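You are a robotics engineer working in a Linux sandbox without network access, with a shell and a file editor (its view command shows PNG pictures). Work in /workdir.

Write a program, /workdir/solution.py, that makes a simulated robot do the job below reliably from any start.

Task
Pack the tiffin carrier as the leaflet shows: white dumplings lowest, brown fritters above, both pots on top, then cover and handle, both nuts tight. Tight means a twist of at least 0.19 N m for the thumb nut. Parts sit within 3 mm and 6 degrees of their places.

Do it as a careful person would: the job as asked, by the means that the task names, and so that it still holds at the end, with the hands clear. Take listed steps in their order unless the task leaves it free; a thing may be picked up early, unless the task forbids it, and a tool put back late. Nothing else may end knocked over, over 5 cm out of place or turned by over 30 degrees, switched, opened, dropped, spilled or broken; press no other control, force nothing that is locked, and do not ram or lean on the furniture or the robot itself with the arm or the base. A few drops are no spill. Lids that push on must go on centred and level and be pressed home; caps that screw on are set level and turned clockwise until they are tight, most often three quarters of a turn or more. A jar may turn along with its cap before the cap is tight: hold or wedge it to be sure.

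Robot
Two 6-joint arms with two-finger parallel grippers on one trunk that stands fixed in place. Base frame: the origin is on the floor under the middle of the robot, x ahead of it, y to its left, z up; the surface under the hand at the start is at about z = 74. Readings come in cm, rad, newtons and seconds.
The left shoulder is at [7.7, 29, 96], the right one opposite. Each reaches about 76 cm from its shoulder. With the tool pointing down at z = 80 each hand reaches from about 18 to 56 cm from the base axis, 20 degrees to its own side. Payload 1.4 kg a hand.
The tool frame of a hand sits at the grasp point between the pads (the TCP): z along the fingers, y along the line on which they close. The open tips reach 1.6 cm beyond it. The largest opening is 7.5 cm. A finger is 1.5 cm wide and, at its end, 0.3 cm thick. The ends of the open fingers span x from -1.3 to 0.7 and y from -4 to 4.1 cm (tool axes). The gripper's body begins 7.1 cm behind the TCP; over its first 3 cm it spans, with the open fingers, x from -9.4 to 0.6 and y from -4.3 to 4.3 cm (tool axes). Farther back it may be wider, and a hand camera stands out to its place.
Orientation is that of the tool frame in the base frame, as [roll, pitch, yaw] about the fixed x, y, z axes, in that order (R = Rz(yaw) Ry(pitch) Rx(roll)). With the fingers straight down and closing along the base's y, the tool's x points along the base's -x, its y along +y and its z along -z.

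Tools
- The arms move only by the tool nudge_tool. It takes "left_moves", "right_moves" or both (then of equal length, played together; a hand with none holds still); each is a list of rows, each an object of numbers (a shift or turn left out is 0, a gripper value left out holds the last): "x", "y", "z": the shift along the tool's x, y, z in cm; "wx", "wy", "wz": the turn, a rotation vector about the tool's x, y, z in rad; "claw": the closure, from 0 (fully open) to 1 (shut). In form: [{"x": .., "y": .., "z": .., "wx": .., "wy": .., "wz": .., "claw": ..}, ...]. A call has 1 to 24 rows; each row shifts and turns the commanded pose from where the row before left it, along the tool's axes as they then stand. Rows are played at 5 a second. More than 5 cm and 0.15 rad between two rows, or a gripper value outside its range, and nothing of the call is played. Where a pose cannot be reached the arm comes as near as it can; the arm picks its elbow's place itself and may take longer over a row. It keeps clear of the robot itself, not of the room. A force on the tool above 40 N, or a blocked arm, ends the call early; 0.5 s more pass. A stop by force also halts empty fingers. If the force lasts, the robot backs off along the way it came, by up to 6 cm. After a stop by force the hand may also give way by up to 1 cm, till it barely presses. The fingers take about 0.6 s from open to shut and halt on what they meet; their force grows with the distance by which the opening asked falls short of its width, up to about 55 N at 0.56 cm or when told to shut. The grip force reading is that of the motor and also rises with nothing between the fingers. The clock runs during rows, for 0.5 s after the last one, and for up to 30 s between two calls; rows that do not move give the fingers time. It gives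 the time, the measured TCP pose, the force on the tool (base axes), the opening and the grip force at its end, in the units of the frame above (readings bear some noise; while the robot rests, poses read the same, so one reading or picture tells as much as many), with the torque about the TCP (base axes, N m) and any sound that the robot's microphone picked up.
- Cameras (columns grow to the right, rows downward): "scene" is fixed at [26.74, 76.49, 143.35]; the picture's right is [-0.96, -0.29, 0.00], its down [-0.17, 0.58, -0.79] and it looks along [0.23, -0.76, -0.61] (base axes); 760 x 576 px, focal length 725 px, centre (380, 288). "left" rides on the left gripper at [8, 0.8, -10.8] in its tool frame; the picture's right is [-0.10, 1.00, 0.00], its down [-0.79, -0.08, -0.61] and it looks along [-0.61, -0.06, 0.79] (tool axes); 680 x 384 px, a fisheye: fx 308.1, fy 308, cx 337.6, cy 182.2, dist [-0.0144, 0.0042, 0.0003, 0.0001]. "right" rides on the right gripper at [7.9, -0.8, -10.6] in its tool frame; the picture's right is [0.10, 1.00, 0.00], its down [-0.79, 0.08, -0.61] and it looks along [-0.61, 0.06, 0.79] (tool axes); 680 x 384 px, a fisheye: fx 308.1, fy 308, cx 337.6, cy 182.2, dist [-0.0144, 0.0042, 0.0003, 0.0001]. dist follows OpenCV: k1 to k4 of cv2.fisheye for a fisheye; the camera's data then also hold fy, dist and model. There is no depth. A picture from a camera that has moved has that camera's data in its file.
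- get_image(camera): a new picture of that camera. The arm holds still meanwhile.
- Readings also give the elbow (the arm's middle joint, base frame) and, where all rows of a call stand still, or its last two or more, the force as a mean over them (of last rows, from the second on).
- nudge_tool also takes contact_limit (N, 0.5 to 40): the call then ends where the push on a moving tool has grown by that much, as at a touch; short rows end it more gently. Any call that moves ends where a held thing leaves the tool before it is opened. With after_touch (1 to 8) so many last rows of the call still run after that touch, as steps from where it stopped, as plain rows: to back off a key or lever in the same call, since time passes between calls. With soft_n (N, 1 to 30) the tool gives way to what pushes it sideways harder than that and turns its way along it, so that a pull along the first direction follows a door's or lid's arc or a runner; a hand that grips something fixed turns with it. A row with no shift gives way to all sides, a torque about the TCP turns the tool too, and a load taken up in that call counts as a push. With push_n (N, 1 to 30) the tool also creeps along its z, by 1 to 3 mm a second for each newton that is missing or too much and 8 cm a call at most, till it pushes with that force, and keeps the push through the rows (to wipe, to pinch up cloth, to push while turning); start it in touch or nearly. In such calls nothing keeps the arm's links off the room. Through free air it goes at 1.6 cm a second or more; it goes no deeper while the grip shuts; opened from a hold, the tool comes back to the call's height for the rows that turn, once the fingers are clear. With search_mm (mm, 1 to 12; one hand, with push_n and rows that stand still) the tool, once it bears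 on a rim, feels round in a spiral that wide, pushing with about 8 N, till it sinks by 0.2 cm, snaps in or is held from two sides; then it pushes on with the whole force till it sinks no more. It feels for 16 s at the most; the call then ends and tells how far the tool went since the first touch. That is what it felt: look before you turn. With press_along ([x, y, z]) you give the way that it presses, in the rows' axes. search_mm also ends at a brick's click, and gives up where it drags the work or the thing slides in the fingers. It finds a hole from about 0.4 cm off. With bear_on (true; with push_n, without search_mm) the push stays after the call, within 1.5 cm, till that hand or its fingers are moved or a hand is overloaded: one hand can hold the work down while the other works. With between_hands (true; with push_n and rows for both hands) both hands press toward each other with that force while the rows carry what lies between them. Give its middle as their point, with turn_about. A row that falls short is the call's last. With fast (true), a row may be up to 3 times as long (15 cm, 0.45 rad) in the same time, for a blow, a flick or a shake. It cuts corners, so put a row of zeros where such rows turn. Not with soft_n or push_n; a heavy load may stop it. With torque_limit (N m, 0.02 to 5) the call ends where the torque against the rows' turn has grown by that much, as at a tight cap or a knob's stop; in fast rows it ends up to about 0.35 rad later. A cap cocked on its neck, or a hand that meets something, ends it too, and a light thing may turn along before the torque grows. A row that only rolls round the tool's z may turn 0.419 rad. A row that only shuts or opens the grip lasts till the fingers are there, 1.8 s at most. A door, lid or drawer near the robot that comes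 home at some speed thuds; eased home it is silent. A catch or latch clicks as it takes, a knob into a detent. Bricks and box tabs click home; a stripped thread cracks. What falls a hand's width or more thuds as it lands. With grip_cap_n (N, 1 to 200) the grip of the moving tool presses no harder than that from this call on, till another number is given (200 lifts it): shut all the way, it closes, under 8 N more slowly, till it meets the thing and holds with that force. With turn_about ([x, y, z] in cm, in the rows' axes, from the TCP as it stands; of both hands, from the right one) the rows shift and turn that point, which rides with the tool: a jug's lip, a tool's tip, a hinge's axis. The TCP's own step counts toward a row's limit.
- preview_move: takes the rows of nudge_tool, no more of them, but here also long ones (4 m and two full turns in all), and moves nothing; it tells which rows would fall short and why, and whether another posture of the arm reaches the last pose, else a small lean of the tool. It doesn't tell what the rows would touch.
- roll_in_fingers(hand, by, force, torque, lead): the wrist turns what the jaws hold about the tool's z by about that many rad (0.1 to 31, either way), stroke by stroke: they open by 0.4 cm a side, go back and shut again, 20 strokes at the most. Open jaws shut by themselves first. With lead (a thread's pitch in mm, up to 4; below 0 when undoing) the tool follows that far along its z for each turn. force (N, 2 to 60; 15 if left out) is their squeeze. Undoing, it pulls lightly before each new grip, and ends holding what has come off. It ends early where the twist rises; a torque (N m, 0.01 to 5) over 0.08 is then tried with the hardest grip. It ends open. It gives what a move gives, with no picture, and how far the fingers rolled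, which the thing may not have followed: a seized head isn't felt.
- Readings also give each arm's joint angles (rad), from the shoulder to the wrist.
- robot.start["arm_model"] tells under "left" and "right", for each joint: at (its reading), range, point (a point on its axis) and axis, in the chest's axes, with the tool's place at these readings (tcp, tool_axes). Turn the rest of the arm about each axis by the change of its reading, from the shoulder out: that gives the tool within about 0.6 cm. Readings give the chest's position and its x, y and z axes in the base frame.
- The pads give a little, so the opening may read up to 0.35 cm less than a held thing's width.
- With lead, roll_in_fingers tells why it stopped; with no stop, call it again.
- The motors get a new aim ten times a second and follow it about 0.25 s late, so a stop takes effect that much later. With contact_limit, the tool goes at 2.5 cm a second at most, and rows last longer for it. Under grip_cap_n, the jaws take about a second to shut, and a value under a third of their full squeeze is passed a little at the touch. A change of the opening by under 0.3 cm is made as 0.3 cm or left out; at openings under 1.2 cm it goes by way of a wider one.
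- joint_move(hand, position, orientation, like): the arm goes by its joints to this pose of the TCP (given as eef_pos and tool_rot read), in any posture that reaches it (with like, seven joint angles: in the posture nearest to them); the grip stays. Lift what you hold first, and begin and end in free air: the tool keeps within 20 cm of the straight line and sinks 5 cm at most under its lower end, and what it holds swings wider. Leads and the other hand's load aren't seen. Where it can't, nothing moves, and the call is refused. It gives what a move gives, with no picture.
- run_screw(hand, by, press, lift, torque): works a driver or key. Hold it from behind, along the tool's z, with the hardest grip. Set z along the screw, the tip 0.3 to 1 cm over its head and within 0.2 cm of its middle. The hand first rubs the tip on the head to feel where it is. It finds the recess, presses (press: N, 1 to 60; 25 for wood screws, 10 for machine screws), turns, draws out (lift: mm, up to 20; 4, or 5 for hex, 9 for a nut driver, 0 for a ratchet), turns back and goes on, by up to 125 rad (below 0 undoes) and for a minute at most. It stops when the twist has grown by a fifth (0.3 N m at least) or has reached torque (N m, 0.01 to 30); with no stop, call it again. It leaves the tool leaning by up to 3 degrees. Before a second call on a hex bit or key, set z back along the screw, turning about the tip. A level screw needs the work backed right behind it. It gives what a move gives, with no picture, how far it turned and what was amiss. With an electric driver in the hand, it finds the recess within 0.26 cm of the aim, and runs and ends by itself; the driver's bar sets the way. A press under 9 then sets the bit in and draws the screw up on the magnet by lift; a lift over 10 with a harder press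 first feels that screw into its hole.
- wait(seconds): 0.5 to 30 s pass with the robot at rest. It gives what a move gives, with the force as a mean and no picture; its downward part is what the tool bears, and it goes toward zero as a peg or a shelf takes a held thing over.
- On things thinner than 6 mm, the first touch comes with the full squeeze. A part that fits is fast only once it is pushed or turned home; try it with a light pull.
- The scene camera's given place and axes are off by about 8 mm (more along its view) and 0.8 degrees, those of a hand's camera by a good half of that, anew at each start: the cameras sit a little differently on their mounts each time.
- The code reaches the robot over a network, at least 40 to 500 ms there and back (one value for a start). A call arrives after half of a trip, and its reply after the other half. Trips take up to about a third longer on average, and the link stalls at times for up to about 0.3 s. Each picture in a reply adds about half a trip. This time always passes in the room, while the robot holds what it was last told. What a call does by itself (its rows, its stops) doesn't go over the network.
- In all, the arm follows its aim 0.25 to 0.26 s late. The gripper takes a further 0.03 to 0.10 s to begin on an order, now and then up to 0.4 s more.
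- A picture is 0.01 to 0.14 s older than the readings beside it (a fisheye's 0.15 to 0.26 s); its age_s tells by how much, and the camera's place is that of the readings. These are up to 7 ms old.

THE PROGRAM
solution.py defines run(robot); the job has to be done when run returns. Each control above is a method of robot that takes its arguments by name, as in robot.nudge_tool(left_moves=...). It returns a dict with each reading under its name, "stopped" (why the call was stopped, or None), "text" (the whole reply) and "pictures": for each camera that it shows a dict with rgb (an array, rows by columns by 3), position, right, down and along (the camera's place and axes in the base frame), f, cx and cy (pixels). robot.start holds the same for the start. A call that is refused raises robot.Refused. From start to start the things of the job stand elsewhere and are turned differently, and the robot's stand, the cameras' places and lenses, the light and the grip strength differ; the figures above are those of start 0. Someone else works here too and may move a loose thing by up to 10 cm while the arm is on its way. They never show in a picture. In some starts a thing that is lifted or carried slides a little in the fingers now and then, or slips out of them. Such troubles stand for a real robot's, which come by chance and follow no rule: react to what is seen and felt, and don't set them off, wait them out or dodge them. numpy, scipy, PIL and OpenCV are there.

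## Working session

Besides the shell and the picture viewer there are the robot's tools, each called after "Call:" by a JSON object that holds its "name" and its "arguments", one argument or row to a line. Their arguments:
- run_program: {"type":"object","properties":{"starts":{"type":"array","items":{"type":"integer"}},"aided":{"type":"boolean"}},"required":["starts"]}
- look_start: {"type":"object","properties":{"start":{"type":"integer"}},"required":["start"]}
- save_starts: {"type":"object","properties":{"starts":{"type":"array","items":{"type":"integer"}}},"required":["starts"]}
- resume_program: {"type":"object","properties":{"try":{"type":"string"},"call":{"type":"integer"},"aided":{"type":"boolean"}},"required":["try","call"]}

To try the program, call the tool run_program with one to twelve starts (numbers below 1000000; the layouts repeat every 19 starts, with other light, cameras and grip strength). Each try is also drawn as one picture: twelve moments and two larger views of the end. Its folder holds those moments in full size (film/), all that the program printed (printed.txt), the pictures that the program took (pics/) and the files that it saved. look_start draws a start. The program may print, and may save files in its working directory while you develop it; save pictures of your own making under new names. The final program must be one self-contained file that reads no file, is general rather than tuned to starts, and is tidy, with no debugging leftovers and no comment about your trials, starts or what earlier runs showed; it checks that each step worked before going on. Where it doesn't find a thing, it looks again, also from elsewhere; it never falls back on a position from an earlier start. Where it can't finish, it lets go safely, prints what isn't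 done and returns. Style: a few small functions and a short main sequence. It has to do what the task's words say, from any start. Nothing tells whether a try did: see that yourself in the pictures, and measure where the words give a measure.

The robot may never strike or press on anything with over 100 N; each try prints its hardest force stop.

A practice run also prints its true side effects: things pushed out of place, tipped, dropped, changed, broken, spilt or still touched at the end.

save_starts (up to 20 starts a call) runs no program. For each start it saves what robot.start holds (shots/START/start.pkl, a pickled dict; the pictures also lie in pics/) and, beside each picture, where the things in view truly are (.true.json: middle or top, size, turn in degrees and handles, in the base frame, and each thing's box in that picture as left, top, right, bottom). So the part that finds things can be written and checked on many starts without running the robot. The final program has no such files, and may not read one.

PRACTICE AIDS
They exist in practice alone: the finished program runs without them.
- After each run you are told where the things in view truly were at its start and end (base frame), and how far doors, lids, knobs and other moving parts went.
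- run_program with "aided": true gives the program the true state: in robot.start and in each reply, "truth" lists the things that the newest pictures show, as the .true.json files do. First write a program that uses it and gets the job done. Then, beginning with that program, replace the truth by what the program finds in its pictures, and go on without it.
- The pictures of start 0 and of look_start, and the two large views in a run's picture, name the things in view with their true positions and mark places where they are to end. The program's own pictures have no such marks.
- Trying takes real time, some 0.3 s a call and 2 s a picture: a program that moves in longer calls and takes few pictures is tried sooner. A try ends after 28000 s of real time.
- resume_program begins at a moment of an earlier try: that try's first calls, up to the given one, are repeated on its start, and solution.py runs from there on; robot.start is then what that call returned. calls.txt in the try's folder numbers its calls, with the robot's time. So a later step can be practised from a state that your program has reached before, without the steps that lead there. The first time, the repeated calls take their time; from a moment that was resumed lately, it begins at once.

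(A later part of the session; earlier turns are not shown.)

Call:
{"name": "run_program", "arguments": {
  "starts": [1,4,7,9,10,15,17,5,8,11,13,16],
  "aided": true
}}

```text
start 1: the program ran to its end; ended at 254 s after 181 calls; force stops 0; side effects: carrier tier is still touched; picture: runs/043_start1/film.png
truly, at the start (base frame, cm): tiffin carrier middle [63.5, -18.2, 82.5], turned -73.0 degrees; four-well tier middle [65.8, 28.8, 77.5], turned 106.0 degrees; rice dumpling middle [49.0, -4.5, 76.4], turned -93.0 degrees; rice dumpling middle [48.7, -10.9, 76.4], turned -93.0 degrees; rice dumpling middle [48.3, -17.3, 76.4], turned -93.0 degrees; rice dumpling middle [46.9, -24.7, 76.4], turned 148.0 degrees; four-well tier middle [44.5, 30.4, 77.5], turned 99.0 degrees; unniyappam fritter middle [40.4, -4.8, 76.4], turned 90.0 degrees; unniyappam fritter middle [42.3, -10.6, 76.4], turned -93.0 degrees; unniyappam fritter middle [41.9, -17.0, 76.4], turned -93.0 degrees; unniyappam fritter middle [41.6, -23.4, 76.4], turned -93.0 degrees; two-well tier middle [66.8, -52.1, 77.5], turned -170.0 degrees; chutney pot middle [70.8, 13.1, 77.0], turned 98.0 degrees; chutney pot middle [62.9, 10.0, 77.0], turned -26.0 degrees; carrier cover middle [42.4, -58.9, 76.4], turned -4.0 degrees; carrying handle middle [51.9, -34.6, 78.0], turned -4.0 degrees
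truly, at the end (base frame, cm): tiffin carrier middle [63.5, -18.2, 82.5], turned -73.0 degrees; four-well tier middle [65.8, 28.8, 77.5], turned 106.0 degrees; rice dumpling middle [49.0, -4.5, 76.4], turned -93.0 degrees; rice dumpling middle [48.7, -10.9, 76.4], turned -93.0 degrees; rice dumpling middle [48.3, -17.3, 76.4], turned -93.0 degrees; rice dumpling middle [46.9, -24.7, 76.4], turned 148.0 degrees; four-well tier middle [28.5, 0.2, 85.4], turned 16.0 degrees; unniyappam fritter middle [40.4, -4.8, 76.4], turned 90.0 degrees; unniyappam fritter middle [42.3, -10.6, 76.4], turned -93.0 degrees; unniyappam fritter middle [41.6, -23.4, 76.4], turned -93.0 degrees; two-well tier middle [66.8, -52.1, 77.5], turned -170.0 degrees; chutney pot middle [70.8, 13.1, 77.0], turned 98.0 degrees; chutney pot middle [62.9, 10.0, 77.0], turned -26.0 degrees; carrier cover middle [42.4, -58.9, 76.4], turned -4.0 degrees; carrying handle middle [51.9, -34.6, 78.0], turned -4.0 degrees; thumb nut middle [55.9, 14.3, 76.0], turned -3.0 degrees
16 troubles; Not done: the lowest tier, the dumplings, the middle tier, the fritters, the top tier, the pots, the cover, the handle, the nuts, probe.

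start 4: the program ran to its end; ended at 880 s after 582 calls; force stops 0; side effects: none; picture: runs/043_start4/film.png
truly, at the start (base frame, cm): tiffin carrier middle [51.9, -15.1, 82.5], turned -83.0 degrees; four-well tier middle [54.8, 19.8, 77.5], turned -10.0 degrees; rice dumpling middle [38.7, -10.0, 76.4], turned -90.0 degrees; rice dumpling middle [38.7, -16.4, 76.4], turned -90.0 degrees; rice dumpling middle [38.7, -22.8, 76.4], turned -90.0 degrees; rice dumpling middle [38.7, -29.2, 76.4], turned -90.0 degrees; four-well tier middle [31.7, 25.3, 77.5], turned -118.0 degrees; unniyappam fritter middle [32.3, -10.0, 76.4], turned -90.0 degrees; unniyappam fritter middle [29.7, -19.9, 76.4], turned -149.0 degrees; unniyappam fritter middle [31.0, -26.6, 76.4], turned 164.0 degrees; unniyappam fritter middle [29.6, -33.6, 76.1], turned 131.0 degrees; two-well tier middle [55.9, -61.8, 77.5], turned -138.0 degrees; chutney pot middle [55.7, 0.2, 77.0], turned 124.0 degrees; chutney pot middle [45.7, 1.3, 77.0], turned -88.0 degrees; carrier cover middle [35.3, -53.7, 76.4], turned -91.0 degrees; carrying handle middle [48.8, -38.9, 78.0], turned -1.0 degrees
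truly, at the end (base frame, cm): tiffin carrier middle [51.9, -15.1, 82.5], turned -83.0 degrees; four-well tier middle [54.8, 19.8, 77.5], turned -10.0 degrees; rice dumpling middle [38.7, -10.0, 76.4], turned -90.0 degrees; rice dumpling middle [38.7, -16.4, 76.4], turned -90.0 degrees; rice dumpling middle [38.7, -22.8, 76.4], turned -90.0 degrees; rice dumpling middle [38.7, -29.2, 76.4], turned -90.0 degrees; four-well tier middle [31.7, 25.3, 77.5], turned -118.0 degrees; unniyappam fritter middle [32.3, -10.0, 76.4], turned -90.0 degrees; unniyappam fritter middle [29.7, -19.9, 76.4], turned -149.0 degrees; unniyappam fritter middle [31.0, -26.6, 76.4], turned 164.0 degrees; unniyappam fritter middle [29.6, -33.6, 76.1], turned 131.0 degrees; two-well tier middle [55.9, -61.8, 77.5], turned -138.0 degrees; chutney pot middle [55.7, 0.2, 77.0], turned 124.0 degrees; chutney pot middle [45.7, 1.3, 77.0], turned -88.0 degrees; carrier cover middle [35.3, -53.7, 76.4], turned -91.0 degrees; carrying handle middle [48.8, -38.9, 78.0], turned -1.0 degrees
8 troubles; Not done: the lowest tier, the dumplings, the middle tier, the fritters, the top tier, the pots, the cover, the handle, the nuts, probe.

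start 7: the program ran to its end; ended at 1240 s after 731 calls; force stops 0; side effects: none; picture: runs/043_start7/film.png
truly, at the start (base frame, cm): tiffin carrier middle [52.0, -12.8, 82.5], turned -92.0 degrees; four-well tier middle [55.5, 33.7, 77.5], turned -76.0 degrees; rice dumpling middle [38.0, 0.5, 76.4], turned -122.0 degrees; rice dumpling middle [38.6, -4.9, 76.4], turned -90.0 degrees; rice dumpling middle [38.6, -11.3, 76.4], turned -90.0 degrees; rice dumpling middle [38.6, -17.7, 76.4], turned -90.0 degrees; four-well tier middle [36.9, 25.2, 77.5], turned -89.0 degrees; unniyappam fritter middle [32.3, 1.5, 76.4], turned -90.0 degrees; unniyappam fritter middle [32.2, -4.9, 76.4], turned -90.0 degrees; unniyappam fritter middle [32.2, -11.3, 76.4], turned -90.0 degrees; unniyappam fritter middle [29.5, -17.9, 76.4], turned -127.0 degrees; two-well tier middle [59.2, -49.2, 77.5], turned 14.0 degrees; chutney pot middle [58.7, 15.3, 77.0], turned 141.0 degrees; chutney pot middle [50.9, 17.6, 77.0], turned -174.0 degrees; carrier cover middle [34.4, -43.5, 76.4], turned 2.0 degrees; carrying handle middle [49.3, -31.6, 78.0], turned 2.0 degrees
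truly, at the end (base frame, cm): tiffin carrier middle [51.5, -12.3, 82.5], turned -95.0 degrees; four-well tier middle [55.5, 33.7, 77.5], turned -76.0 degrees; rice dumpling middle [51.9, -7.5, 77.4], turned -63.0 degrees; rice dumpling middle [48.8, -9.2, 76.9], turned 177.0 degrees; rice dumpling middle [53.8, -15.5, 76.8], turned -36.0 degrees; rice dumpling middle [54.6, -10.0, 77.0], turned -93.0 degrees; four-well tier middle [51.4, -12.4, 77.1], turned -95.0 degrees; unniyappam fritter middle [32.3, 1.5, 76.4], turned -90.0 degrees; unniyappam fritter middle [32.2, -4.9, 76.4], turned -90.0 degrees; unniyappam fritter middle [32.2, -11.3, 76.4], turned -90.0 degrees; unniyappam fritter middle [29.5, -17.9, 76.4], turned -127.0 degrees; two-well tier middle [59.2, -49.2, 77.5], turned 14.0 degrees; chutney pot middle [58.7, 15.3, 77.0], turned 141.0 degrees; chutney pot middle [50.9, 17.6, 77.0], turned -174.0 degrees; carrier cover middle [34.4, -43.5, 76.4], turned 2.0 degrees; carrying handle middle [49.3, -31.6, 78.0], turned 2.0 degrees
8 troubles; Not done: the dumplings, the middle tier, the fritters, the top tier, the pots, the cover, the handle, the nuts, probe.

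start 9: the program ran to its end; ended at 2318 s after 1557 calls; force stops 0; side effects: none; picture: runs/043_start9/film.png
truly, at the start (base frame, cm): tiffin carrier middle [58.5, -13.5, 82.5], turned -100.0 degrees; four-well tier middle [63.7, 33.1, 77.5], turned -111.0 degrees; rice dumpling middle [43.7, 7.0, 75.7], turned 92.0 degrees; rice dumpling middle [43.6, -5.6, 76.4], turned -119.0 degrees; rice dumpling middle [42.4, -12.7, 76.4], turned -19.0 degrees; rice dumpling middle [45.0, -20.9, 76.4], turned -140.0 degrees; four-well tier middle [40.9, 27.1, 77.5], turned -88.0 degrees; unniyappam fritter middle [35.8, -0.1, 76.4], turned -168.0 degrees; unniyappam fritter middle [34.8, -5.9, 76.4], turned -178.0 degrees; unniyappam fritter middle [36.5, -15.1, 76.4], turned -89.0 degrees; unniyappam fritter middle [36.6, -21.5, 76.4], turned -89.0 degrees; two-well tier middle [59.7, -46.5, 77.5], turned 66.0 degrees; chutney pot middle [64.9, 12.8, 77.0], turned 108.0 degrees; chutney pot middle [52.7, 14.4, 77.0], turned -100.0 degrees; carrier cover middle [36.6, -52.5, 76.4], turned -87.0 degrees; carrying handle middle [56.1, -28.9, 78.0], turned -1.0 degrees
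truly, at the end (base frame, cm): tiffin carrier middle [58.2, -13.5, 82.5], turned -98.0 degrees; four-well tier middle [58.1, -13.5, 81.7], turned 82.0 degrees; four-well tier middle [58.1, -13.5, 77.1], turned -98.0 degrees; unniyappam fritter middle [55.5, -15.3, 81.4], turned -132.0 degrees; unniyappam fritter middle [55.8, -10.3, 81.5], turned 143.0 degrees; unniyappam fritter middle [60.1, -16.3, 81.4], turned -167.0 degrees; two-well tier middle [59.0, -13.5, 86.3], turned 87.0 degrees; chutney pot middle [64.9, 12.8, 77.0], turned 108.0 degrees; chutney pot middle [52.7, 14.4, 77.0], turned -100.0 degrees; carrier cover middle [36.6, -52.5, 76.4], turned -87.0 degrees; carrying handle middle [56.1, -28.9, 78.0], turned -1.0 degrees; thumb nut middle [50.7, 31.0, 76.0], turned 177.0 degrees; thumb nut middle [35.6, 14.0, 76.0], turned 91.0 degrees; handle board middle [47.7, -42.6, 74.6], turned -89.0 degrees; tier board middle [49.2, 23.4, 74.6], turned -88.0 degrees; snack board middle [39.6, -11.7, 74.4], turned -89.0 degrees
14 troubles; Not done: the top tier, the pots, the cover, the handle, the nuts, probe.

start 10: the program ran to its end; ended at 1609 s after 1147 calls; force stops 0; side effects: none; picture: runs/043_start10/film.png
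truly, at the start (base frame, cm): tiffin carrier middle [61.5, -9.4, 82.5], turned -95.0 degrees; four-well tier middle [68.9, 32.7, 77.5], turned -86.0 degrees; rice dumpling middle [47.7, 0.9, 76.4], turned 94.0 degrees; rice dumpling middle [48.9, -6.7, 76.4], turned -90.0 degrees; rice dumpling middle [48.9, -13.1, 76.4], turned -90.0 degrees; rice dumpling middle [48.9, -19.5, 76.4], turned -90.0 degrees; four-well tier middle [47.8, 31.7, 77.5], turned 75.0 degrees; unniyappam fritter middle [42.5, -0.3, 76.4], turned -90.0 degrees; unniyappam fritter middle [40.1, -7.4, 76.4], turned -108.0 degrees; unniyappam fritter middle [42.5, -13.1, 76.4], turned -90.0 degrees; unniyappam fritter middle [42.5, -19.5, 76.4], turned -90.0 degrees; two-well tier middle [70.8, -47.8, 77.4], turned 114.0 degrees; chutney pot middle [66.6, 9.5, 77.0], turned 150.0 degrees; chutney pot middle [58.3, 9.7, 77.0], turned 34.0 degrees; carrier cover middle [42.3, -53.4, 76.4], turned 88.0 degrees; carrying handle middle [59.0, -32.4, 78.0], turned 2.0 degrees
truly, at the end (base frame, cm): tiffin carrier middle [61.1, -10.0, 82.5], turned -89.0 degrees; four-well tier middle [61.0, -10.1, 81.7], turned 91.0 degrees; four-well tier middle [61.0, -10.0, 77.1], turned -89.0 degrees; unniyappam fritter middle [58.3, -12.9, 81.4], turned -98.0 degrees; unniyappam fritter middle [58.5, -7.6, 81.4], turned -87.0 degrees; unniyappam fritter middle [63.1, -12.3, 81.5], turned -107.0 degrees; unniyappam fritter middle [63.7, -7.3, 81.4], turned -51.0 degrees; two-well tier middle [70.8, -47.8, 77.4], turned 114.0 degrees; chutney pot middle [66.6, 9.5, 77.0], turned 150.0 degrees; chutney pot middle [58.3, 9.7, 77.0], turned 34.0 degrees; carrier cover middle [42.3, -53.4, 76.4], turned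 88.0 degrees; carrying handle middle [59.0, -32.4, 78.0], turned 2.0 degrees; thumb nut middle [47.8, 13.9, 76.0], turned -10.0 degrees; thumb nut middle [43.0, 15.4, 76.0], turned 16.0 degrees; handle board middle [54.4, -43.7, 74.6], turned -88.0 degrees; tier board middle [55.3, 23.8, 74.6], turned -93.0 degrees
11 troubles; Not done: the top tier, the pots, the cover, the handle, the nuts, probe.

start 15: the program ran to its end; ended at 1252 s after 665 calls; force stops 0; side effects: none; picture: runs/043_start15/film.png
truly, at the start (base frame, cm): tiffin carrier middle [53.3, -11.2, 82.5], turned -105.0 degrees; four-well tier middle [59.1, 31.8, 77.5], turned -107.0 degrees; rice dumpling middle [38.7, 0.0, 76.4], turned -90.0 degrees; rice dumpling middle [38.7, -6.4, 76.4], turned -90.0 degrees; rice dumpling middle [37.7, -16.0, 76.4], turned 173.0 degrees; rice dumpling middle [36.2, -23.5, 76.3], turned 157.0 degrees; four-well tier middle [33.7, 31.4, 77.5], turned 40.0 degrees; unniyappam fritter middle [32.3, 0.0, 76.4], turned -90.0 degrees; unniyappam fritter middle [32.3, -6.4, 76.4], turned -90.0 degrees; unniyappam fritter middle [31.8, -14.1, 76.4], turned 112.0 degrees; unniyappam fritter middle [29.5, -23.5, 76.1], turned 134.0 degrees; two-well tier middle [55.3, -52.0, 77.5], turned -72.0 degrees; chutney pot middle [56.4, 6.8, 77.0], turned -72.0 degrees; chutney pot middle [44.9, 10.1, 77.0], turned -95.0 degrees; carrier cover middle [37.0, -43.5, 76.4], turned -90.0 degrees; carrying handle middle [50.2, -28.3, 78.0], turned 0.0 degrees
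truly, at the end (base frame, cm): tiffin carrier middle [53.2, -11.2, 82.5], turned -103.0 degrees; four-well tier middle [53.3, -11.2, 81.7], turned -104.0 degrees; rice dumpling middle [38.7, 0.0, 76.4], turned -90.0 degrees; rice dumpling middle [38.7, -6.4, 76.4], turned -90.0 degrees; rice dumpling middle [37.7, -16.0, 76.4], turned 173.0 degrees; rice dumpling middle [36.2, -23.5, 76.3], turned 157.0 degrees; four-well tier middle [52.9, -11.2, 77.1], turned -92.0 degrees; unniyappam fritter middle [32.3, 0.0, 76.4], turned -90.0 degrees; unniyappam fritter middle [32.3, -6.4, 76.4], turned -90.0 degrees; unniyappam fritter middle [31.8, -14.1, 76.4], turned 112.0 degrees; unniyappam fritter middle [29.5, -23.5, 76.1], turned 134.0 degrees; two-well tier middle [55.3, -52.0, 77.5], turned -72.0 degrees; chutney pot middle [56.4, 6.8, 77.0], turned -72.0 degrees; chutney pot middle [44.9, 10.1, 77.0], turned -95.0 degrees; carrier cover middle [37.0, -43.5, 76.4], turned -90.0 degrees; carrying handle middle [50.2, -28.3, 78.0], turned 0.0 degrees
8 troubles; Not done: the lowest tier, the dumplings, the middle tier, the fritters, the top tier, the pots, the cover, the handle, the nuts, probe.

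start 17: the program ran to its end; ended at 1194 s after 692 calls; force stops 0; side effects: none; picture: runs/043_start17/film.png
truly, at the start (base frame, cm): tiffin carrier middle [58.3, -1.8, 82.5], turned -87.0 degrees; four-well tier middle [63.0, 30.9, 77.5], turned -180.0 degrees; rice dumpling middle [45.2, 12.1, 75.6], turned 119.0 degrees; rice dumpling middle [42.7, -3.1, 76.4], turned -96.0 degrees; rice dumpling middle [42.0, -9.5, 76.4], turned -96.0 degrees; rice dumpling middle [40.0, -16.4, 76.4], turned -89.0 degrees; four-well tier middle [38.7, 39.5, 77.5], turned 44.0 degrees; unniyappam fritter middle [37.0, 4.0, 76.4], turned -96.0 degrees; unniyappam fritter middle [36.3, -2.4, 76.4], turned -96.0 degrees; unniyappam fritter middle [33.6, -7.7, 76.4], turned 19.0 degrees; unniyappam fritter middle [34.9, -15.1, 76.4], turned -96.0 degrees; two-well tier middle [60.2, -41.9, 77.5], turned 122.0 degrees; chutney pot middle [61.7, 14.3, 77.0], turned 50.0 degrees; chutney pot middle [52.8, 17.1, 77.0], turned -92.0 degrees; carrier cover middle [39.2, -40.3, 76.4], turned -91.0 degrees; carrying handle middle [52.8, -25.5, 78.0], turned -1.0 degrees
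truly, at the end (base frame, cm): tiffin carrier middle [58.2, -1.8, 82.5], turned -87.0 degrees; four-well tier middle [58.3, -1.9, 81.7], turned 93.0 degrees; rice dumpling middle [45.2, 12.1, 75.6], turned 119.0 degrees; rice dumpling middle [42.7, -3.1, 76.4], turned -96.0 degrees; rice dumpling middle [42.0, -9.5, 76.4], turned -96.0 degrees; rice dumpling middle [40.0, -16.4, 76.4], turned -89.0 degrees; four-well tier middle [57.8, -1.3, 77.1], turned -77.0 degrees; unniyappam fritter middle [37.0, 4.0, 76.4], turned -96.0 degrees; unniyappam fritter middle [36.3, -2.4, 76.4], turned -96.0 degrees; unniyappam fritter middle [33.6, -7.7, 76.4], turned 19.0 degrees; unniyappam fritter middle [34.9, -15.1, 76.4], turned -96.0 degrees; two-well tier middle [60.2, -41.9, 77.5], turned 122.0 degrees; chutney pot middle [61.7, 14.3, 77.0], turned 50.0 degrees; chutney pot middle [52.8, 17.1, 77.0], turned -92.0 degrees; carrier cover middle [39.2, -40.3, 76.4], turned -91.0 degrees; carrying handle middle [52.8, -25.5, 78.0], turned -1.0 degrees
8 troubles; Not done: the lowest tier, the dumplings, the middle tier, the fritters, the top tier, the pots, the cover, the handle, the nuts, probe.

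start 5: the program ran to its end; ended at 1388 s after 866 calls; force stops 0; side effects: none; picture: runs/043_start5/film.png
truly, at the start (base frame, cm): tiffin carrier middle [57.0, -10.7, 82.5], turned -90.0 degrees; four-well tier middle [63.5, 33.5, 77.5], turned 127.0 degrees; rice dumpling middle [45.0, 1.9, 76.4], turned -159.0 degrees; rice dumpling middle [44.2, -7.5, 76.4], turned -100.0 degrees; rice dumpling middle [42.8, -12.5, 76.4], turned -90.0 degrees; rice dumpling middle [42.8, -18.9, 76.4], turned -90.0 degrees; four-well tier middle [35.6, 32.1, 77.5], turned -67.0 degrees; unniyappam fritter middle [35.5, 1.1, 76.4], turned -85.0 degrees; unniyappam fritter middle [36.4, -6.2, 76.4], turned -90.0 degrees; unniyappam fritter middle [36.4, -12.6, 76.4], turned -90.0 degrees; unniyappam fritter middle [36.4, -19.0, 76.4], turned -90.0 degrees; two-well tier middle [61.3, -42.6, 77.5], turned -86.0 degrees; chutney pot middle [66.4, 10.5, 76.7], turned -164.0 degrees; chutney pot middle [46.1, 14.4, 77.0], turned -170.0 degrees; carrier cover middle [38.4, -44.6, 76.4], turned -145.0 degrees; carrying handle middle [55.6, -26.9, 78.0], turned -163.0 degrees
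truly, at the end (base frame, cm): tiffin carrier middle [56.7, -11.1, 82.5], turned -85.0 degrees; four-well tier middle [56.4, -10.8, 81.7], turned 106.0 degrees; four-well tier middle [56.7, -11.1, 77.1], turned -85.0 degrees; unniyappam fritter middle [35.5, 1.1, 76.4], turned -85.0 degrees; unniyappam fritter middle [36.4, -6.2, 76.4], turned -90.0 degrees; unniyappam fritter middle [36.4, -12.6, 76.4], turned -90.0 degrees; unniyappam fritter middle [36.4, -19.0, 76.4], turned -90.0 degrees; two-well tier middle [61.3, -42.6, 77.5], turned -86.0 degrees; chutney pot middle [66.4, 10.5, 76.7], turned -164.0 degrees; chutney pot middle [46.1, 14.4, 77.0], turned -170.0 degrees; carrier cover middle [38.4, -44.6, 76.4], turned -145.0 degrees; carrying handle middle [55.6, -26.9, 78.0], turned -163.0 degrees; thumb nut middle [57.9, 11.7, 76.0], turned 83.0 degrees; thumb nut middle [37.5, 8.5, 76.0], turned 22.0 degrees; handle board middle [50.2, -39.5, 74.6], turned -90.0 degrees; tier board middle [49.5, 22.5, 74.6], turned -88.0 degrees
8 troubles; Not done: the middle tier, the fritters, the top tier, the pots, the cover, the handle, the nuts, probe.

start 8: the program ran to its end; ended at 575 s after 440 calls; force stops 0; side effects: carrier dumpling is still touched; picture: runs/043_start8/film.png
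truly, at the start (base frame, cm): tiffin carrier middle [66.6, -10.8, 82.5], turned -87.0 degrees; four-well tier middle [73.8, 24.1, 77.4], turned 68.0 degrees; rice dumpling middle [52.4, -2.2, 76.4], turned -159.0 degrees; rice dumpling middle [53.1, -11.9, 76.4], turned -88.0 degrees; rice dumpling middle [53.4, -18.3, 76.4], turned -88.0 degrees; rice dumpling middle [53.7, -24.7, 76.4], turned -88.0 degrees; four-well tier middle [45.6, 29.9, 77.5], turned -101.0 degrees; unniyappam fritter middle [46.4, -5.7, 76.4], turned -88.0 degrees; unniyappam fritter middle [46.7, -12.1, 76.4], turned -88.0 degrees; unniyappam fritter middle [44.3, -20.1, 76.4], turned -173.0 degrees; unniyappam fritter middle [46.0, -27.7, 76.4], turned -134.0 degrees; two-well tier middle [71.1, -55.0, 77.5], turned 22.0 degrees; chutney pot middle [72.3, 7.5, 77.0], turned 80.0 degrees; chutney pot middle [52.4, 13.6, 77.0], turned 37.0 degrees; carrier cover middle [50.4, -52.3, 76.4], turned -86.0 degrees; carrying handle middle [50.9, -37.9, 78.0], turned -178.0 degrees
truly, at the end (base frame, cm): tiffin carrier middle [66.5, -10.8, 82.5], turned -87.0 degrees; four-well tier middle [73.8, 24.1, 77.4], turned 68.0 degrees; rice dumpling middle [50.9, -3.3, 105.3], turned -159.0 degrees; rice dumpling middle [68.6, -13.0, 76.8], turned -101.0 degrees; rice dumpling middle [59.5, -44.2, 77.0], turned -116.0 degrees; rice dumpling middle [68.6, -8.0, 76.8], turned -49.0 degrees; four-well tier middle [66.4, -10.8, 77.1], turned 93.0 degrees; unniyappam fritter middle [46.4, -5.7, 76.4], turned -88.0 degrees; unniyappam fritter middle [46.7, -12.1, 76.4], turned -88.0 degrees; unniyappam fritter middle [44.3, -20.1, 76.4], turned -173.0 degrees; unniyappam fritter middle [46.0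, -27.7, 76.4], turned -134.0 degrees; two-well tier middle [71.1, -55.0, 77.5], turned 22.0 degrees; chutney pot middle [72.3, 7.5, 77.0], turned 80.0 degrees; chutney pot middle [52.4, 13.6, 77.0], turned 37.0 degrees; carrier cover middle [50.4, -52.3, 76.4], turned -86.0 degrees; carrying handle middle [50.9, -37.9, 78.0], turned -178.0 degrees
16 troubles; Not done: the dumplings, the middle tier, the fritters, the top tier, the pots, the cover, the handle, the nuts, probe.

start 11: the program ran to its end; ended at 1439 s after 962 calls; force stops 0; side effects: none; picture: runs/043_start11/film.png
truly, at the start (base frame, cm): tiffin carrier middle [65.3, -15.4, 82.5], turned -89.0 degrees; four-well tier middle [69.0, 29.7, 77.5], turned -177.0 degrees; rice dumpling middle [48.5, -3.9, 76.4], turned -83.0 degrees; rice dumpling middle [51.8, -9.8, 76.4], turned -50.0 degrees; rice dumpling middle [49.9, -16.6, 76.4], turned -83.0 degrees; rice dumpling middle [50.6, -23.0, 76.4], turned -83.0 degrees; four-well tier middle [46.4, 29.3, 77.5], turned 105.0 degrees; unniyappam fritter middle [42.1, -4.6, 76.4], turned -83.0 degrees; unniyappam fritter middle [43.0, -12.0, 76.4], turned -3.0 degrees; unniyappam fritter middle [43.6, -17.3, 76.4], turned -83.0 degrees; unniyappam fritter middle [43.6, -26.4, 76.4], turned 76.0 degrees; two-well tier middle [70.9, -48.9, 77.4], turned -150.0 degrees; chutney pot middle [62.6, 12.1, 77.0], turned 154.0 degrees; chutney pot middle [52.5, 6.1, 77.0], turned -59.0 degrees; carrier cover middle [43.6, -57.9, 76.4], turned -111.0 degrees; carrying handle middle [58.1, -35.2, 78.0], turned 6.0 degrees
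truly, at the end (base frame, cm): tiffin carrier middle [65.2, -15.5, 82.5], turned -89.0 degrees; four-well tier middle [65.2, -15.4, 81.7], turned 91.0 degrees; four-well tier middle [65.1, -15.4, 77.1], turned 91.0 degrees; unniyappam fritter middle [62.8, -13.1, 81.4], turned -112.0 degrees; unniyappam fritter middle [70.2, -15.2, 82.0], turned -60.0 degrees; unniyappam fritter middle [67.2, -17.6, 81.4], turned -156.0 degrees; unniyappam fritter middle [67.5, -12.8, 81.4], turned 70.0 degrees; two-well tier middle [70.9, -48.9, 77.4], turned -150.0 degrees; chutney pot middle [62.6, 12.1, 77.0], turned 154.0 degrees; chutney pot middle [52.5, 6.1, 77.0], turned -59.0 degrees; carrier cover middle [43.6, -57.9, 76.4], turned -111.0 degrees; carrying handle middle [58.1, -35.2, 78.0], turned 6.0 degrees; thumb nut middle [40.5, 4.9, 75.1], turned 107.0 degrees; thumb nut middle [70.4, 9.8, 76.0], turned -152.0 degrees; handle board middle [54.4, -46.9, 74.6], turned -84.0 degrees
8 troubles; Not done: the fritters, the top tier, the pots, the cover, the handle, the nuts, probe.

start 13: the program ran to its end; ended at 397 s after 276 calls; force stops 0; side effects: carrier dumpling is still touched; picture: runs/043_start13/film.png
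truly, at the start (base frame, cm): tiffin carrier middle [54.5, -7.7, 82.5], turned -90.0 degrees; four-well tier middle [58.1, 31.0, 77.5], turned -50.0 degrees; rice dumpling middle [38.9, 7.4, 76.4], turned 12.0 degrees; rice dumpling middle [39.5, 1.9, 76.4], turned 163.0 degrees; rice dumpling middle [38.4, -8.6, 76.4], turned -21.0 degrees; rice dumpling middle [38.7, -14.2, 76.4], turned -90.0 degrees; four-well tier middle [38.1, 31.0, 77.5], turned -93.0 degrees; unniyappam fritter middle [31.2, 5.1, 76.4], turned 92.0 degrees; unniyappam fritter middle [32.3, -1.4, 76.4], turned -90.0 degrees; unniyappam fritter middle [29.3, -8.1, 76.4], turned 123.0 degrees; unniyappam fritter middle [31.1, -14.4, 76.4], turned 165.0 degrees; two-well tier middle [54.0, -43.2, 77.5], turned -82.0 degrees; chutney pot middle [60.9, 9.6, 76.5], turned -91.0 degrees; chutney pot middle [33.1, 17.9, 77.0], turned -96.0 degrees; carrier cover middle [33.5, -37.9, 76.4], turned 179.0 degrees; carrying handle middle [49.7, -24.2, 78.0], turned -3.0 degrees
truly, at the end (base frame, cm): tiffin carrier middle [54.5, -7.7, 82.5], turned -90.0 degrees; four-well tier middle [58.1, 31.0, 77.5], turned -50.0 degrees; rice dumpling middle [38.9, 7.4, 76.4], turned 12.0 degrees; rice dumpling middle [39.5, 1.9, 76.4], turned 163.0 degrees; rice dumpling middle [38.4, -8.6, 76.4], turned -21.0 degrees; rice dumpling middle [40.0, -13.4, 107.5], turned -118.0 degrees; four-well tier middle [54.4, -7.7, 77.1], turned -90.0 degrees; unniyappam fritter middle [31.2, 5.1, 76.4], turned 92.0 degrees; unniyappam fritter middle [32.3, -1.4, 76.4], turned -90.0 degrees; unniyappam fritter middle [29.3, -8.1, 76.4], turned 123.0 degrees; unniyappam fritter middle [31.1, -14.4, 76.4], turned 165.0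 degrees; two-well tier middle [54.0, -43.2, 77.5], turned -82.0 degrees; chutney pot middle [60.9, 9.6, 76.5], turned -91.0 degrees; chutney pot middle [33.1, 17.9, 77.0], turned -96.0 degrees; carrier cover middle [33.5, -37.9, 76.4], turned 179.0 degrees; carrying handle middle [49.7, -24.2, 78.0], turned -3.0 degrees
16 troubles; Not done: the dumplings, the middle tier, the fritters, the top tier, the pots, the cover, the handle, the nuts, probe.

start 16: the program ran to its end; ended at 2294 s after 1518 calls; force stops 0; side effects: none; picture: runs/043_start16/film.png
truly, at the start (base frame, cm): tiffin carrier middle [57.4, -8.2, 82.5], turned -85.0 degrees; four-well tier middle [63.4, 22.7, 77.5], turned 177.0 degrees; rice dumpling middle [41.7, 1.2, 76.4], turned 96.0 degrees; rice dumpling middle [43.0, -5.1, 76.4], turned -90.0 degrees; rice dumpling middle [42.6, -9.9, 76.4], turned -4.0 degrees; rice dumpling middle [53.1, -20.2, 75.7], turned -75.0 degrees; four-well tier middle [44.1, 25.7, 77.5], turned -89.0 degrees; unniyappam fritter middle [36.6, 1.3, 76.4], turned -90.0 degrees; unniyappam fritter middle [35.7, -7.5, 76.4], turned 151.0 degrees; unniyappam fritter middle [35.4, -13.8, 76.4], turned 102.0 degrees; unniyappam fritter middle [33.7, -19.9, 76.4], turned -104.0 degrees; two-well tier middle [61.6, -50.8, 77.5], turned 128.0 degrees; chutney pot middle [60.8, 8.5, 77.0], turned 78.0 degrees; chutney pot middle [43.1, 9.3, 77.0], turned 97.0 degrees; carrier cover middle [41.9, -47.2, 76.4], turned -87.0 degrees; carrying handle middle [54.3, -31.3, 78.0], turned 3.0 degrees
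truly, at the end (base frame, cm): tiffin carrier middle [57.4, -8.3, 82.5], turned -85.0 degrees; four-well tier middle [62.8, 21.7, 77.5], turned 151.0 degrees; rice dumpling middle [55.6, -11.0, 76.9], turned 18.0 degrees; rice dumpling middle [59.5, -10.6, 76.8], turned -95.0 degrees; rice dumpling middle [59.5, -5.5, 76.8], turned -30.0 degrees; rice dumpling middle [54.4, -5.7, 76.9], turned -29.0 degrees; four-well tier middle [57.3, -8.2, 77.1], turned -85.0 degrees; unniyappam fritter middle [36.6, 1.3, 76.4], turned -90.0 degrees; unniyappam fritter middle [35.7, -7.5, 76.4], turned 151.0 degrees; unniyappam fritter middle [35.4, -13.8, 76.4], turned 102.0 degrees; unniyappam fritter middle [33.7, -19.9, 76.4], turned -104.0 degrees; two-well tier middle [61.6, -50.8, 77.5], turned 128.0 degrees; chutney pot middle [60.8, 8.5, 77.0], turned 78.0 degrees; chutney pot middle [43.1, 9.3, 77.0], turned 97.0 degrees; carrier cover middle [41.9, -47.2, 76.4], turned -87.0 degrees; carrying handle middle [54.3, -31.3, 78.0], turned 3.0 degrees
12 troubles; Not done: the middle tier, the fritters, the top tier, the pots, the cover, the handle, the nuts, probe.
```

```bash
cd /workdir; for s in 1 4 7 9 10 15 17 5 8 11 13 16; do echo "### $s"; grep "^Trouble\|====\|   from\|Error" runs/043_start$s/out.txt | sed 's/act\///' | cut -c1-170 | awk '/from/{f=$0;next} {print $0, f; f=""}' | uniq | head -11; done
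```

```text
### 1
==== step 1 done, call 110 t 173.7 cpu 24 wall 247 
Trouble with the lowest tier: the right arm fell short.    from stack/bring/pick/travel/go/play/send call 135
Trouble with the lowest tier: the right arm fell short. 
Trouble with taking the hands away: the right arm fell short.    from withdraw/free_hands/line/play/send call 160
Trouble with taking the hands away: the right arm fell short. 
### 4
==== step 1 done, call 111 t 170.6 cpu 22 wall 238 
Trouble with the lowest tier: the right arm fell short.    from stack/bring/pick/lower/line/play/send call 125
Trouble with the lowest tier: the right arm fell short.    from stack/bring/pick/lower/line/play/send call 199
Trouble with the lowest tier: the right arm fell short.    from stack/bring/pick/lower/line/play/send call 273
Trouble with the lowest tier: the left arm does not reach [ 27.  -1. 100.]. 
Trouble with the lowest tier: the right arm fell short.    from stack/bring/pick/lower/line/play/send call 383
Trouble with the lowest tier: the right arm fell short.    from stack/bring/pick/lower/line/play/send call 457
Trouble with the lowest tier: the right arm fell short.    from stack/bring/pick/lower/line/play/send call 532
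Trouble with the lowest tier: the left arm does not reach [ 27.  -1. 100.]. 
### 7
==== step 1 done, call 106 t 191.1 cpu 23 wall 257 
==== step 2 done, call 159 t 277.4 cpu 25 wall 375 
Trouble with the dumplings: the dumpling is not where it was.    from fill/bring/pick/examine call 315
Trouble with the dumplings: a dumpling was not found.    from fill/bring call 371
Trouble with the dumplings: a dumpling was not found.    from fill/bring call 430
Trouble with the dumplings: a dumpling was not found.    from fill/bring call 487
Trouble with the dumplings: a dumpling was not found.    from fill/bring call 548
Trouble with the dumplings: a dumpling was not found.    from fill/bring call 604
Trouble with the dumplings: a dumpling was not found.    from fill/bring call 661
Trouble with the dumplings: a dumpling was not found.    from fill/bring call 719
### 9
==== step 1 done, call 107 t 176.9 cpu 24 wall 254 
==== step 2 done, call 159 t 254.9 cpu 25 wall 368 
Trouble with the dumplings: the dumpling cannot be set into its well in this grip.    from fill/nest call 242
Trouble with the dumplings: the dumpling cannot be set into its well in this grip.    from fill/nest call 322
==== step 3 done, call 473 t 691.0 cpu 66 wall 956 
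Trouble with the middle tier: stopped in row 4 (left hand): the held thing left the tool; the commanded pose is now the measured one.    from stack/bring/travel/go/play/send call 498
==== step 4 done, call 637 t 936.1 cpu 81 wall 1229 
Trouble with the fritters: the fritter cannot be set into its well in this grip.    from fill/nest call 718
Trouble with the fritters: the fritter cannot be set into its well in this grip.    from fill/nest call 797
Trouble with the fritters: the fritter cannot be set into its well in this grip.    from fill/nest call 913
==== step 5 done, call 1011 t 1471.9 cpu 130 wall 1779 
### 10
==== step 1 done, call 109 t 170.1 cpu 23 wall 232 
==== step 2 done, call 191 t 287.7 cpu 25 wall 401 
Trouble with the dumplings: the dumpling is not where it was expected.    from fill/nest/refit call 324
==== step 3 done, call 380 t 531.6 cpu 48 wall 772 
==== step 4 done, call 459 t 647.6 cpu 50 wall 930 
Trouble with the fritters: the fritter cannot be set into its well in this grip.    from fill/nest call 475
Trouble with the fritters: the fritter is not where it was expected.    from fill/nest/refit call 620
==== step 5 done, call 755 t 1044.3 cpu 82 wall 1368 
Trouble with the top tier: the two-well tier is out of reach.    from stack/bring call 759
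Trouble with the top tier: the two-well tier is out of reach.    from stack/bring call 819
Trouble with the top tier: the two-well tier is out of reach.    from stack/bring call 882
### 15
==== step 1 done, call 103 t 196.9 cpu 19 wall 257 
Trouble with the lowest tier: the four-well tier does not sit right.    from stack call 159
Trouble with the lowest tier: the four-well tier does not sit right.    from stack call 283
Trouble with the lowest tier: a four-well tier was not found.    from stack/bring call 347
Trouble with the lowest tier: a four-well tier was not found.    from stack/bring call 408
Trouble with the lowest tier: a four-well tier was not found.    from stack/bring call 469
Trouble with the lowest tier: a four-well tier was not found.    from stack/bring call 532
Trouble with the lowest tier: a four-well tier was not found.    from stack/bring call 590
Trouble with the lowest tier: a four-well tier was not found.    from stack/bring call 653
### 17
==== step 1 done, call 103 t 177.5 cpu 23 wall 251 
Trouble with the lowest tier: the four-well tier does not sit right.    from stack call 191
Trouble with the lowest tier: the four-well tier does not sit right.    from stack call 307
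Trouble with the lowest tier: a four-well tier was not found.    from stack/bring call 367
Trouble with the lowest tier: a four-well tier was not found.    from stack/bring call 430
Trouble with the lowest tier: a four-well tier was not found.    from stack/bring call 496
Trouble with the lowest tier: a four-well tier was not found.    from stack/bring call 558
Trouble with the lowest tier: a four-well tier was not found.    from stack/bring call 618
Trouble with the lowest tier: a four-well tier was not found.    from stack/bring call 681
### 5
==== step 1 done, call 106 t 177.2 cpu 20 wall 250 
==== step 2 done, call 184 t 297.1 cpu 22 wall 439 
==== step 3 done, call 313 t 467.7 cpu 27 wall 704 
Trouble with the middle tier: the carrier is not where it was expected.    from stack/thread call 345
Trouble with the middle tier: the four-well tier does not sit right.    from stack call 476
Trouble with the middle tier: a four-well tier was not found.    from stack/bring call 537
Trouble with the middle tier: a four-well tier was not found.    from stack/bring call 600
Trouble with the middle tier: a four-well tier was not found.    from stack/bring call 667
Trouble with the middle tier: a four-well tier was not found.    from stack/bring call 728
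Trouble with the middle tier: a four-well tier was not found.    from stack/bring call 791
Trouble with the middle tier: a four-well tier was not found.    from stack/bring call 856
### 8
==== step 1 done, call 113 t 170.5 cpu 24 wall 236 
==== step 2 done, call 190 t 281.0 cpu 25 wall 409 
Trouble with the dumplings: the dumpling cannot be set into its well in this grip.    from fill/nest call 238
Trouble with the dumplings: the dumpling cannot be set into its well in this grip.    from fill/nest call 360
Trouble with the dumplings: there is no place to leave the dumpling. 
Trouble with taking the hands away: there is no place to leave the dumpling.    from withdraw/free_hands/set_down call 398
Trouble with taking the hands away: there is no place to leave the dumpling. 
### 11
==== step 1 done, call 110 t 181.9 cpu 22 wall 247 
==== step 2 done, call 184 t 283.0 cpu 24 wall 395 
==== step 3 done, call 321 t 454.8 cpu 27 wall 652 
==== step 4 done, call 404 t 571.0 cpu 28 wall 820 
Trouble with the fritters: the fritter is not where it was expected.    from fill/nest/refit call 506
Trouble with the fritters: a fritter was not found.    from fill/bring call 606
Trouble with the fritters: a fritter was not found.    from fill/bring call 661
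Trouble with the fritters: the fritter is out of reach.    from fill/bring call 717
Trouble with the fritters: a fritter was not found.    from fill/bring call 774
Trouble with the fritters: a fritter was not found.    from fill/bring call 835
Trouble with the fritters: the fritter is out of reach.    from fill/bring call 894
### 13
==== step 1 done, call 107 t 174.8 cpu 22 wall 244 
==== step 2 done, call 167 t 270.0 cpu 24 wall 366 
Trouble with the dumplings: the right arm does not reach [56.5 -4.7 80.1].    from fill/nest/lower/line/motors call 190
Trouble with the dumplings: there is no place to leave the dumpling. 
Trouble with taking the hands away: there is no place to leave the dumpling.    from withdraw/free_hands/set_down call 238
Trouble with taking the hands away: there is no place to leave the dumpling. 
Trouble with taking the hands away: the right arm does not reach [ 39.3 -13.1 110.5]. 
### 16
==== step 1 done, call 108 t 167.7 cpu 21 wall 242 
Trouble with the lowest tier: the carrier is not where it was expected.    from stack/thread call 144
Trouble with the lowest tier: the carrier is not where it was expected.    from stack/thread call 251
Trouble with the lowest tier: the carrier is not where it was expected.    from stack/thread call 353
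==== step 2 done, call 486 t 734.6 cpu 73 wall 997 
Trouble with the dumplings: the dumpling cannot be set into its well in this grip.    from fill/nest call 567
==== step 3 done, call 714 t 1044.5 cpu 95 wall 1337 
Trouble with the middle tier: the carrier is not where it was expected.    from stack/thread call 756
Trouble with the middle tier: the carrier is not where it was expected.    from stack/thread call 863
Trouble with the middle tier: the carrier is not where it was expected.    from stack/thread call 967
Trouble with the middle tier: the carrier is not where it was expected.    from stack/thread call 1076
```

```bash
cd /workdir && sed -n '/==== step 1/,$p' runs/043_start1/out.txt | head -24 | cut -c1-330 | sed 's/np.int64//g'; sed -n '/==== step 1/,$p' runs/043_start4/out.txt | sed -n 3,14p | cut -c1-330; grep "^13[3-8] " runs/043_start1/trace.txt;  grep "^12[1-6] " runs/043_start4/trace.txt
```

```text
==== step 1 done, call 110 t 173.7 cpu 24 wall 247
things [('carri', [63.1, -18.3, 74.0], 0), ('pot', [62.6, 9.8, 75.0], 0), ('pot', [70.5, 12.9, 74.9], 1), ('dumpl', [47.9, -17.3, 74.8], 0), ('dumpl', [46.5, -24.8, 74.8], 0), ('fritt', [41.5, -17.0, 74.8], 0), ('fritt', [41.9, -10.6, 74.7], 0), ('fritt', [41.1, -23.3, 74.7], 0), ('fritt', [40.0, -4.9, 74.7], 0), ('dumpl', [48.6
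snap 114 179.6 study_rods r [ 57.3 -20.2  93.7] 7.49
   rods by [ 0.01  0.02  0.   -0.    0.01  0.21] 0.9 112
   seated? four-well tier [ 0.01 -0.   -0.12 -0.71  0.02 -0.02] 0.14
  bring four-well tier [44.16 30.25 75.21] left inf ((0), (0)) [array([0.1, inf]), array([0.8, 0.4])] 0.6
snap 120 188.9 pick l [40.8 24.1 85.2] 2.65 fourer[44.5,30.4,77.5]y99t0
   refit four-well tier [44.24 30.35 75.19] by [ 0.09 -0.1  -0.01 -1.52 -0.09 -0.07] 0.83
snap 128 197.1 check_hold l [41.7 24.  83.1] 0.35 fourer[44.9,30.2,81.1]y95t1
   hold four-well tier 0.35 [44.58 30.16 78.75] 0.4 by [-0.35 -0.48 -0.   -0.18 -0.35  0.71] 0.83
snap 133 204.9 check_hold l [21.6  1.8 87.4] 0.35 fourer[28.6,0.2,85.4]y16t1
   hold four-well tier 0.35 [28.21  0.11 83.05] 0.2 by [ 0.01 -0.   -0.02  0.12 -0.03  0.08] 0.77
   TEXT 135 right hand out of reach, approached as far as the arm can: row 13 (row 13: the arm would meet the other arm; short by 0.6 cm and 0.017 rad)
   from stack/bring/pick/travel/go/play/send call 135
Trouble with the lowest tier: the right arm fell short.
   TEXT 138 right hand out of reach, approached as far as the arm can: row 1 (row 1: the arm would meet the other arm; short by 1.0 cm and 0.0 rad)
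Trouble with the lowest tier: the right arm fell short.
   TEXT 141 right hand out of reach, approached as far as the arm can: row 1 (row 1: the arm would meet the other arm; short by 1.1 cm and 0.0 rad)
Trouble with the lowest tier: the right arm fell short.
   TEXT 144 right hand out of reach, approached as far as the arm can: row 1 (row 1: the arm would meet the other arm; short by 1.1 cm and 0.0 rad)
Trouble with the lowest tier: the right arm fell short.
   TEXT 148 right hand out of reach, approached as far as the arm can: row 1 (row 1: the arm would meet the other arm; short by 1.0 cm and 0.0 rad)
Trouble with the lowest tier: the right arm fell short.
   TEXT 151 right hand out of reach, approached as far as the arm can: row 1 (row 1: the arm would meet the other arm; short by 1.1 cm and 0.0 rad)
snap 115 176.0 study_rods r [ 46.2 -15.9  93.6] 7.5
   rods by [-0.05 -0.02  0.    0.    0.02  0.15] 0.92 112
   seated? four-well tier [-0.04 -0.08 -0.33  1.26  0.68 -0.29] 0.21
  bring four-well tier [32.15 25.32 75.28] right 1.4 (np.int64(16), np.int64(5)) [array([0.2, 0.9]), array([0.3, 0.3])] None
snap 124 192.0 pick r [25.6 28.  85.1] 2.59 fourer[31.7,25.3,77.5]y-118t0
   refit four-well tier [32.24 25.29 75.22] by [ 0.02 -0.09 -0.06  0.2  -0.03 -0.23] 0.88
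   TEXT 125 right hand out of reach, approached as far as the arm can: row 1 (row 1: the arm would meet the robot's body; short by 0.6 cm and 0.0 rad)
   from stack/bring/pick/lower/line/play/send call 125
Trouble with the lowest tier: the right arm fell short.
   seen carrier [ 36. -54.] 0.78 [ 35.62 -53.7   74.89] 1 0.41
   seen carrier [ 52.25 -15.25] 0.51 [ 52.36 -15.04  73.97] 0 0.92
   seen carrier [34.25 26.25] 0.49 [32.95 25.13 72.48] 3 0.31
134 206.8 send/play/go r 4 [ 57.9  -19.95  97.97] lag [ 0.03 -0.02 -0.37] [-0.1  0.2 -0. ] F [-3.4, -1.1, -3.3] M [0.02, -0.1, -0.01] w 7.49 0.1
135 210.0 send/play/go r 13 [35.38 -2.9  94.52] lag [ 0.63 -0.34 -0.26] [-0.5  0.4 -1.3] F [3.5, 0.9, 2.7] M [-0.03, 0.04, 0.05] w 7.49 0.1
137 212.0 send/open/free_hands r 1 [35.38 -2.92 94.51] lag [ 0.63 -0.36 -0.27] [-0.5  0.4 -1.3] F [1.3, 1.3, -0.2] M [-0.05, -0.01, -0.01] w 7.49 0.1
138 212.8 send/play/line r 3 [35.38 -2.94 94.52] lag [ 0.64 -0.3  -3.46] [-0.5  0.4 -1.4] F [1.6, 1.1, -0.9] M [0.01, -0.01, -0.01] w 7.49 0.1
121 189.6 anchor r [25.05 28.35 85.93] lag [0.13 0.07 0.51] [ 0.4 -0.2  0. ]
122 190.8 send/open/pick r 1 [25.04 28.39 85.75] lag [0.12 0.11 0.33] [ 0.3 -0.1 -0.2] F [1.1, 2.1, -0.1] M [0.0, -0.04, 0.0] w 2.59 0.1
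125 193.1 send/play/line r 3 [25.09 28.4  84.79] lag [-0.66 -1.05  3.63] [-0.1 -0.2 -0.1] F [-0.7, -2.2, 0.0] M [-0.03, 0.01, -0.01] w 2.59 0.1
```

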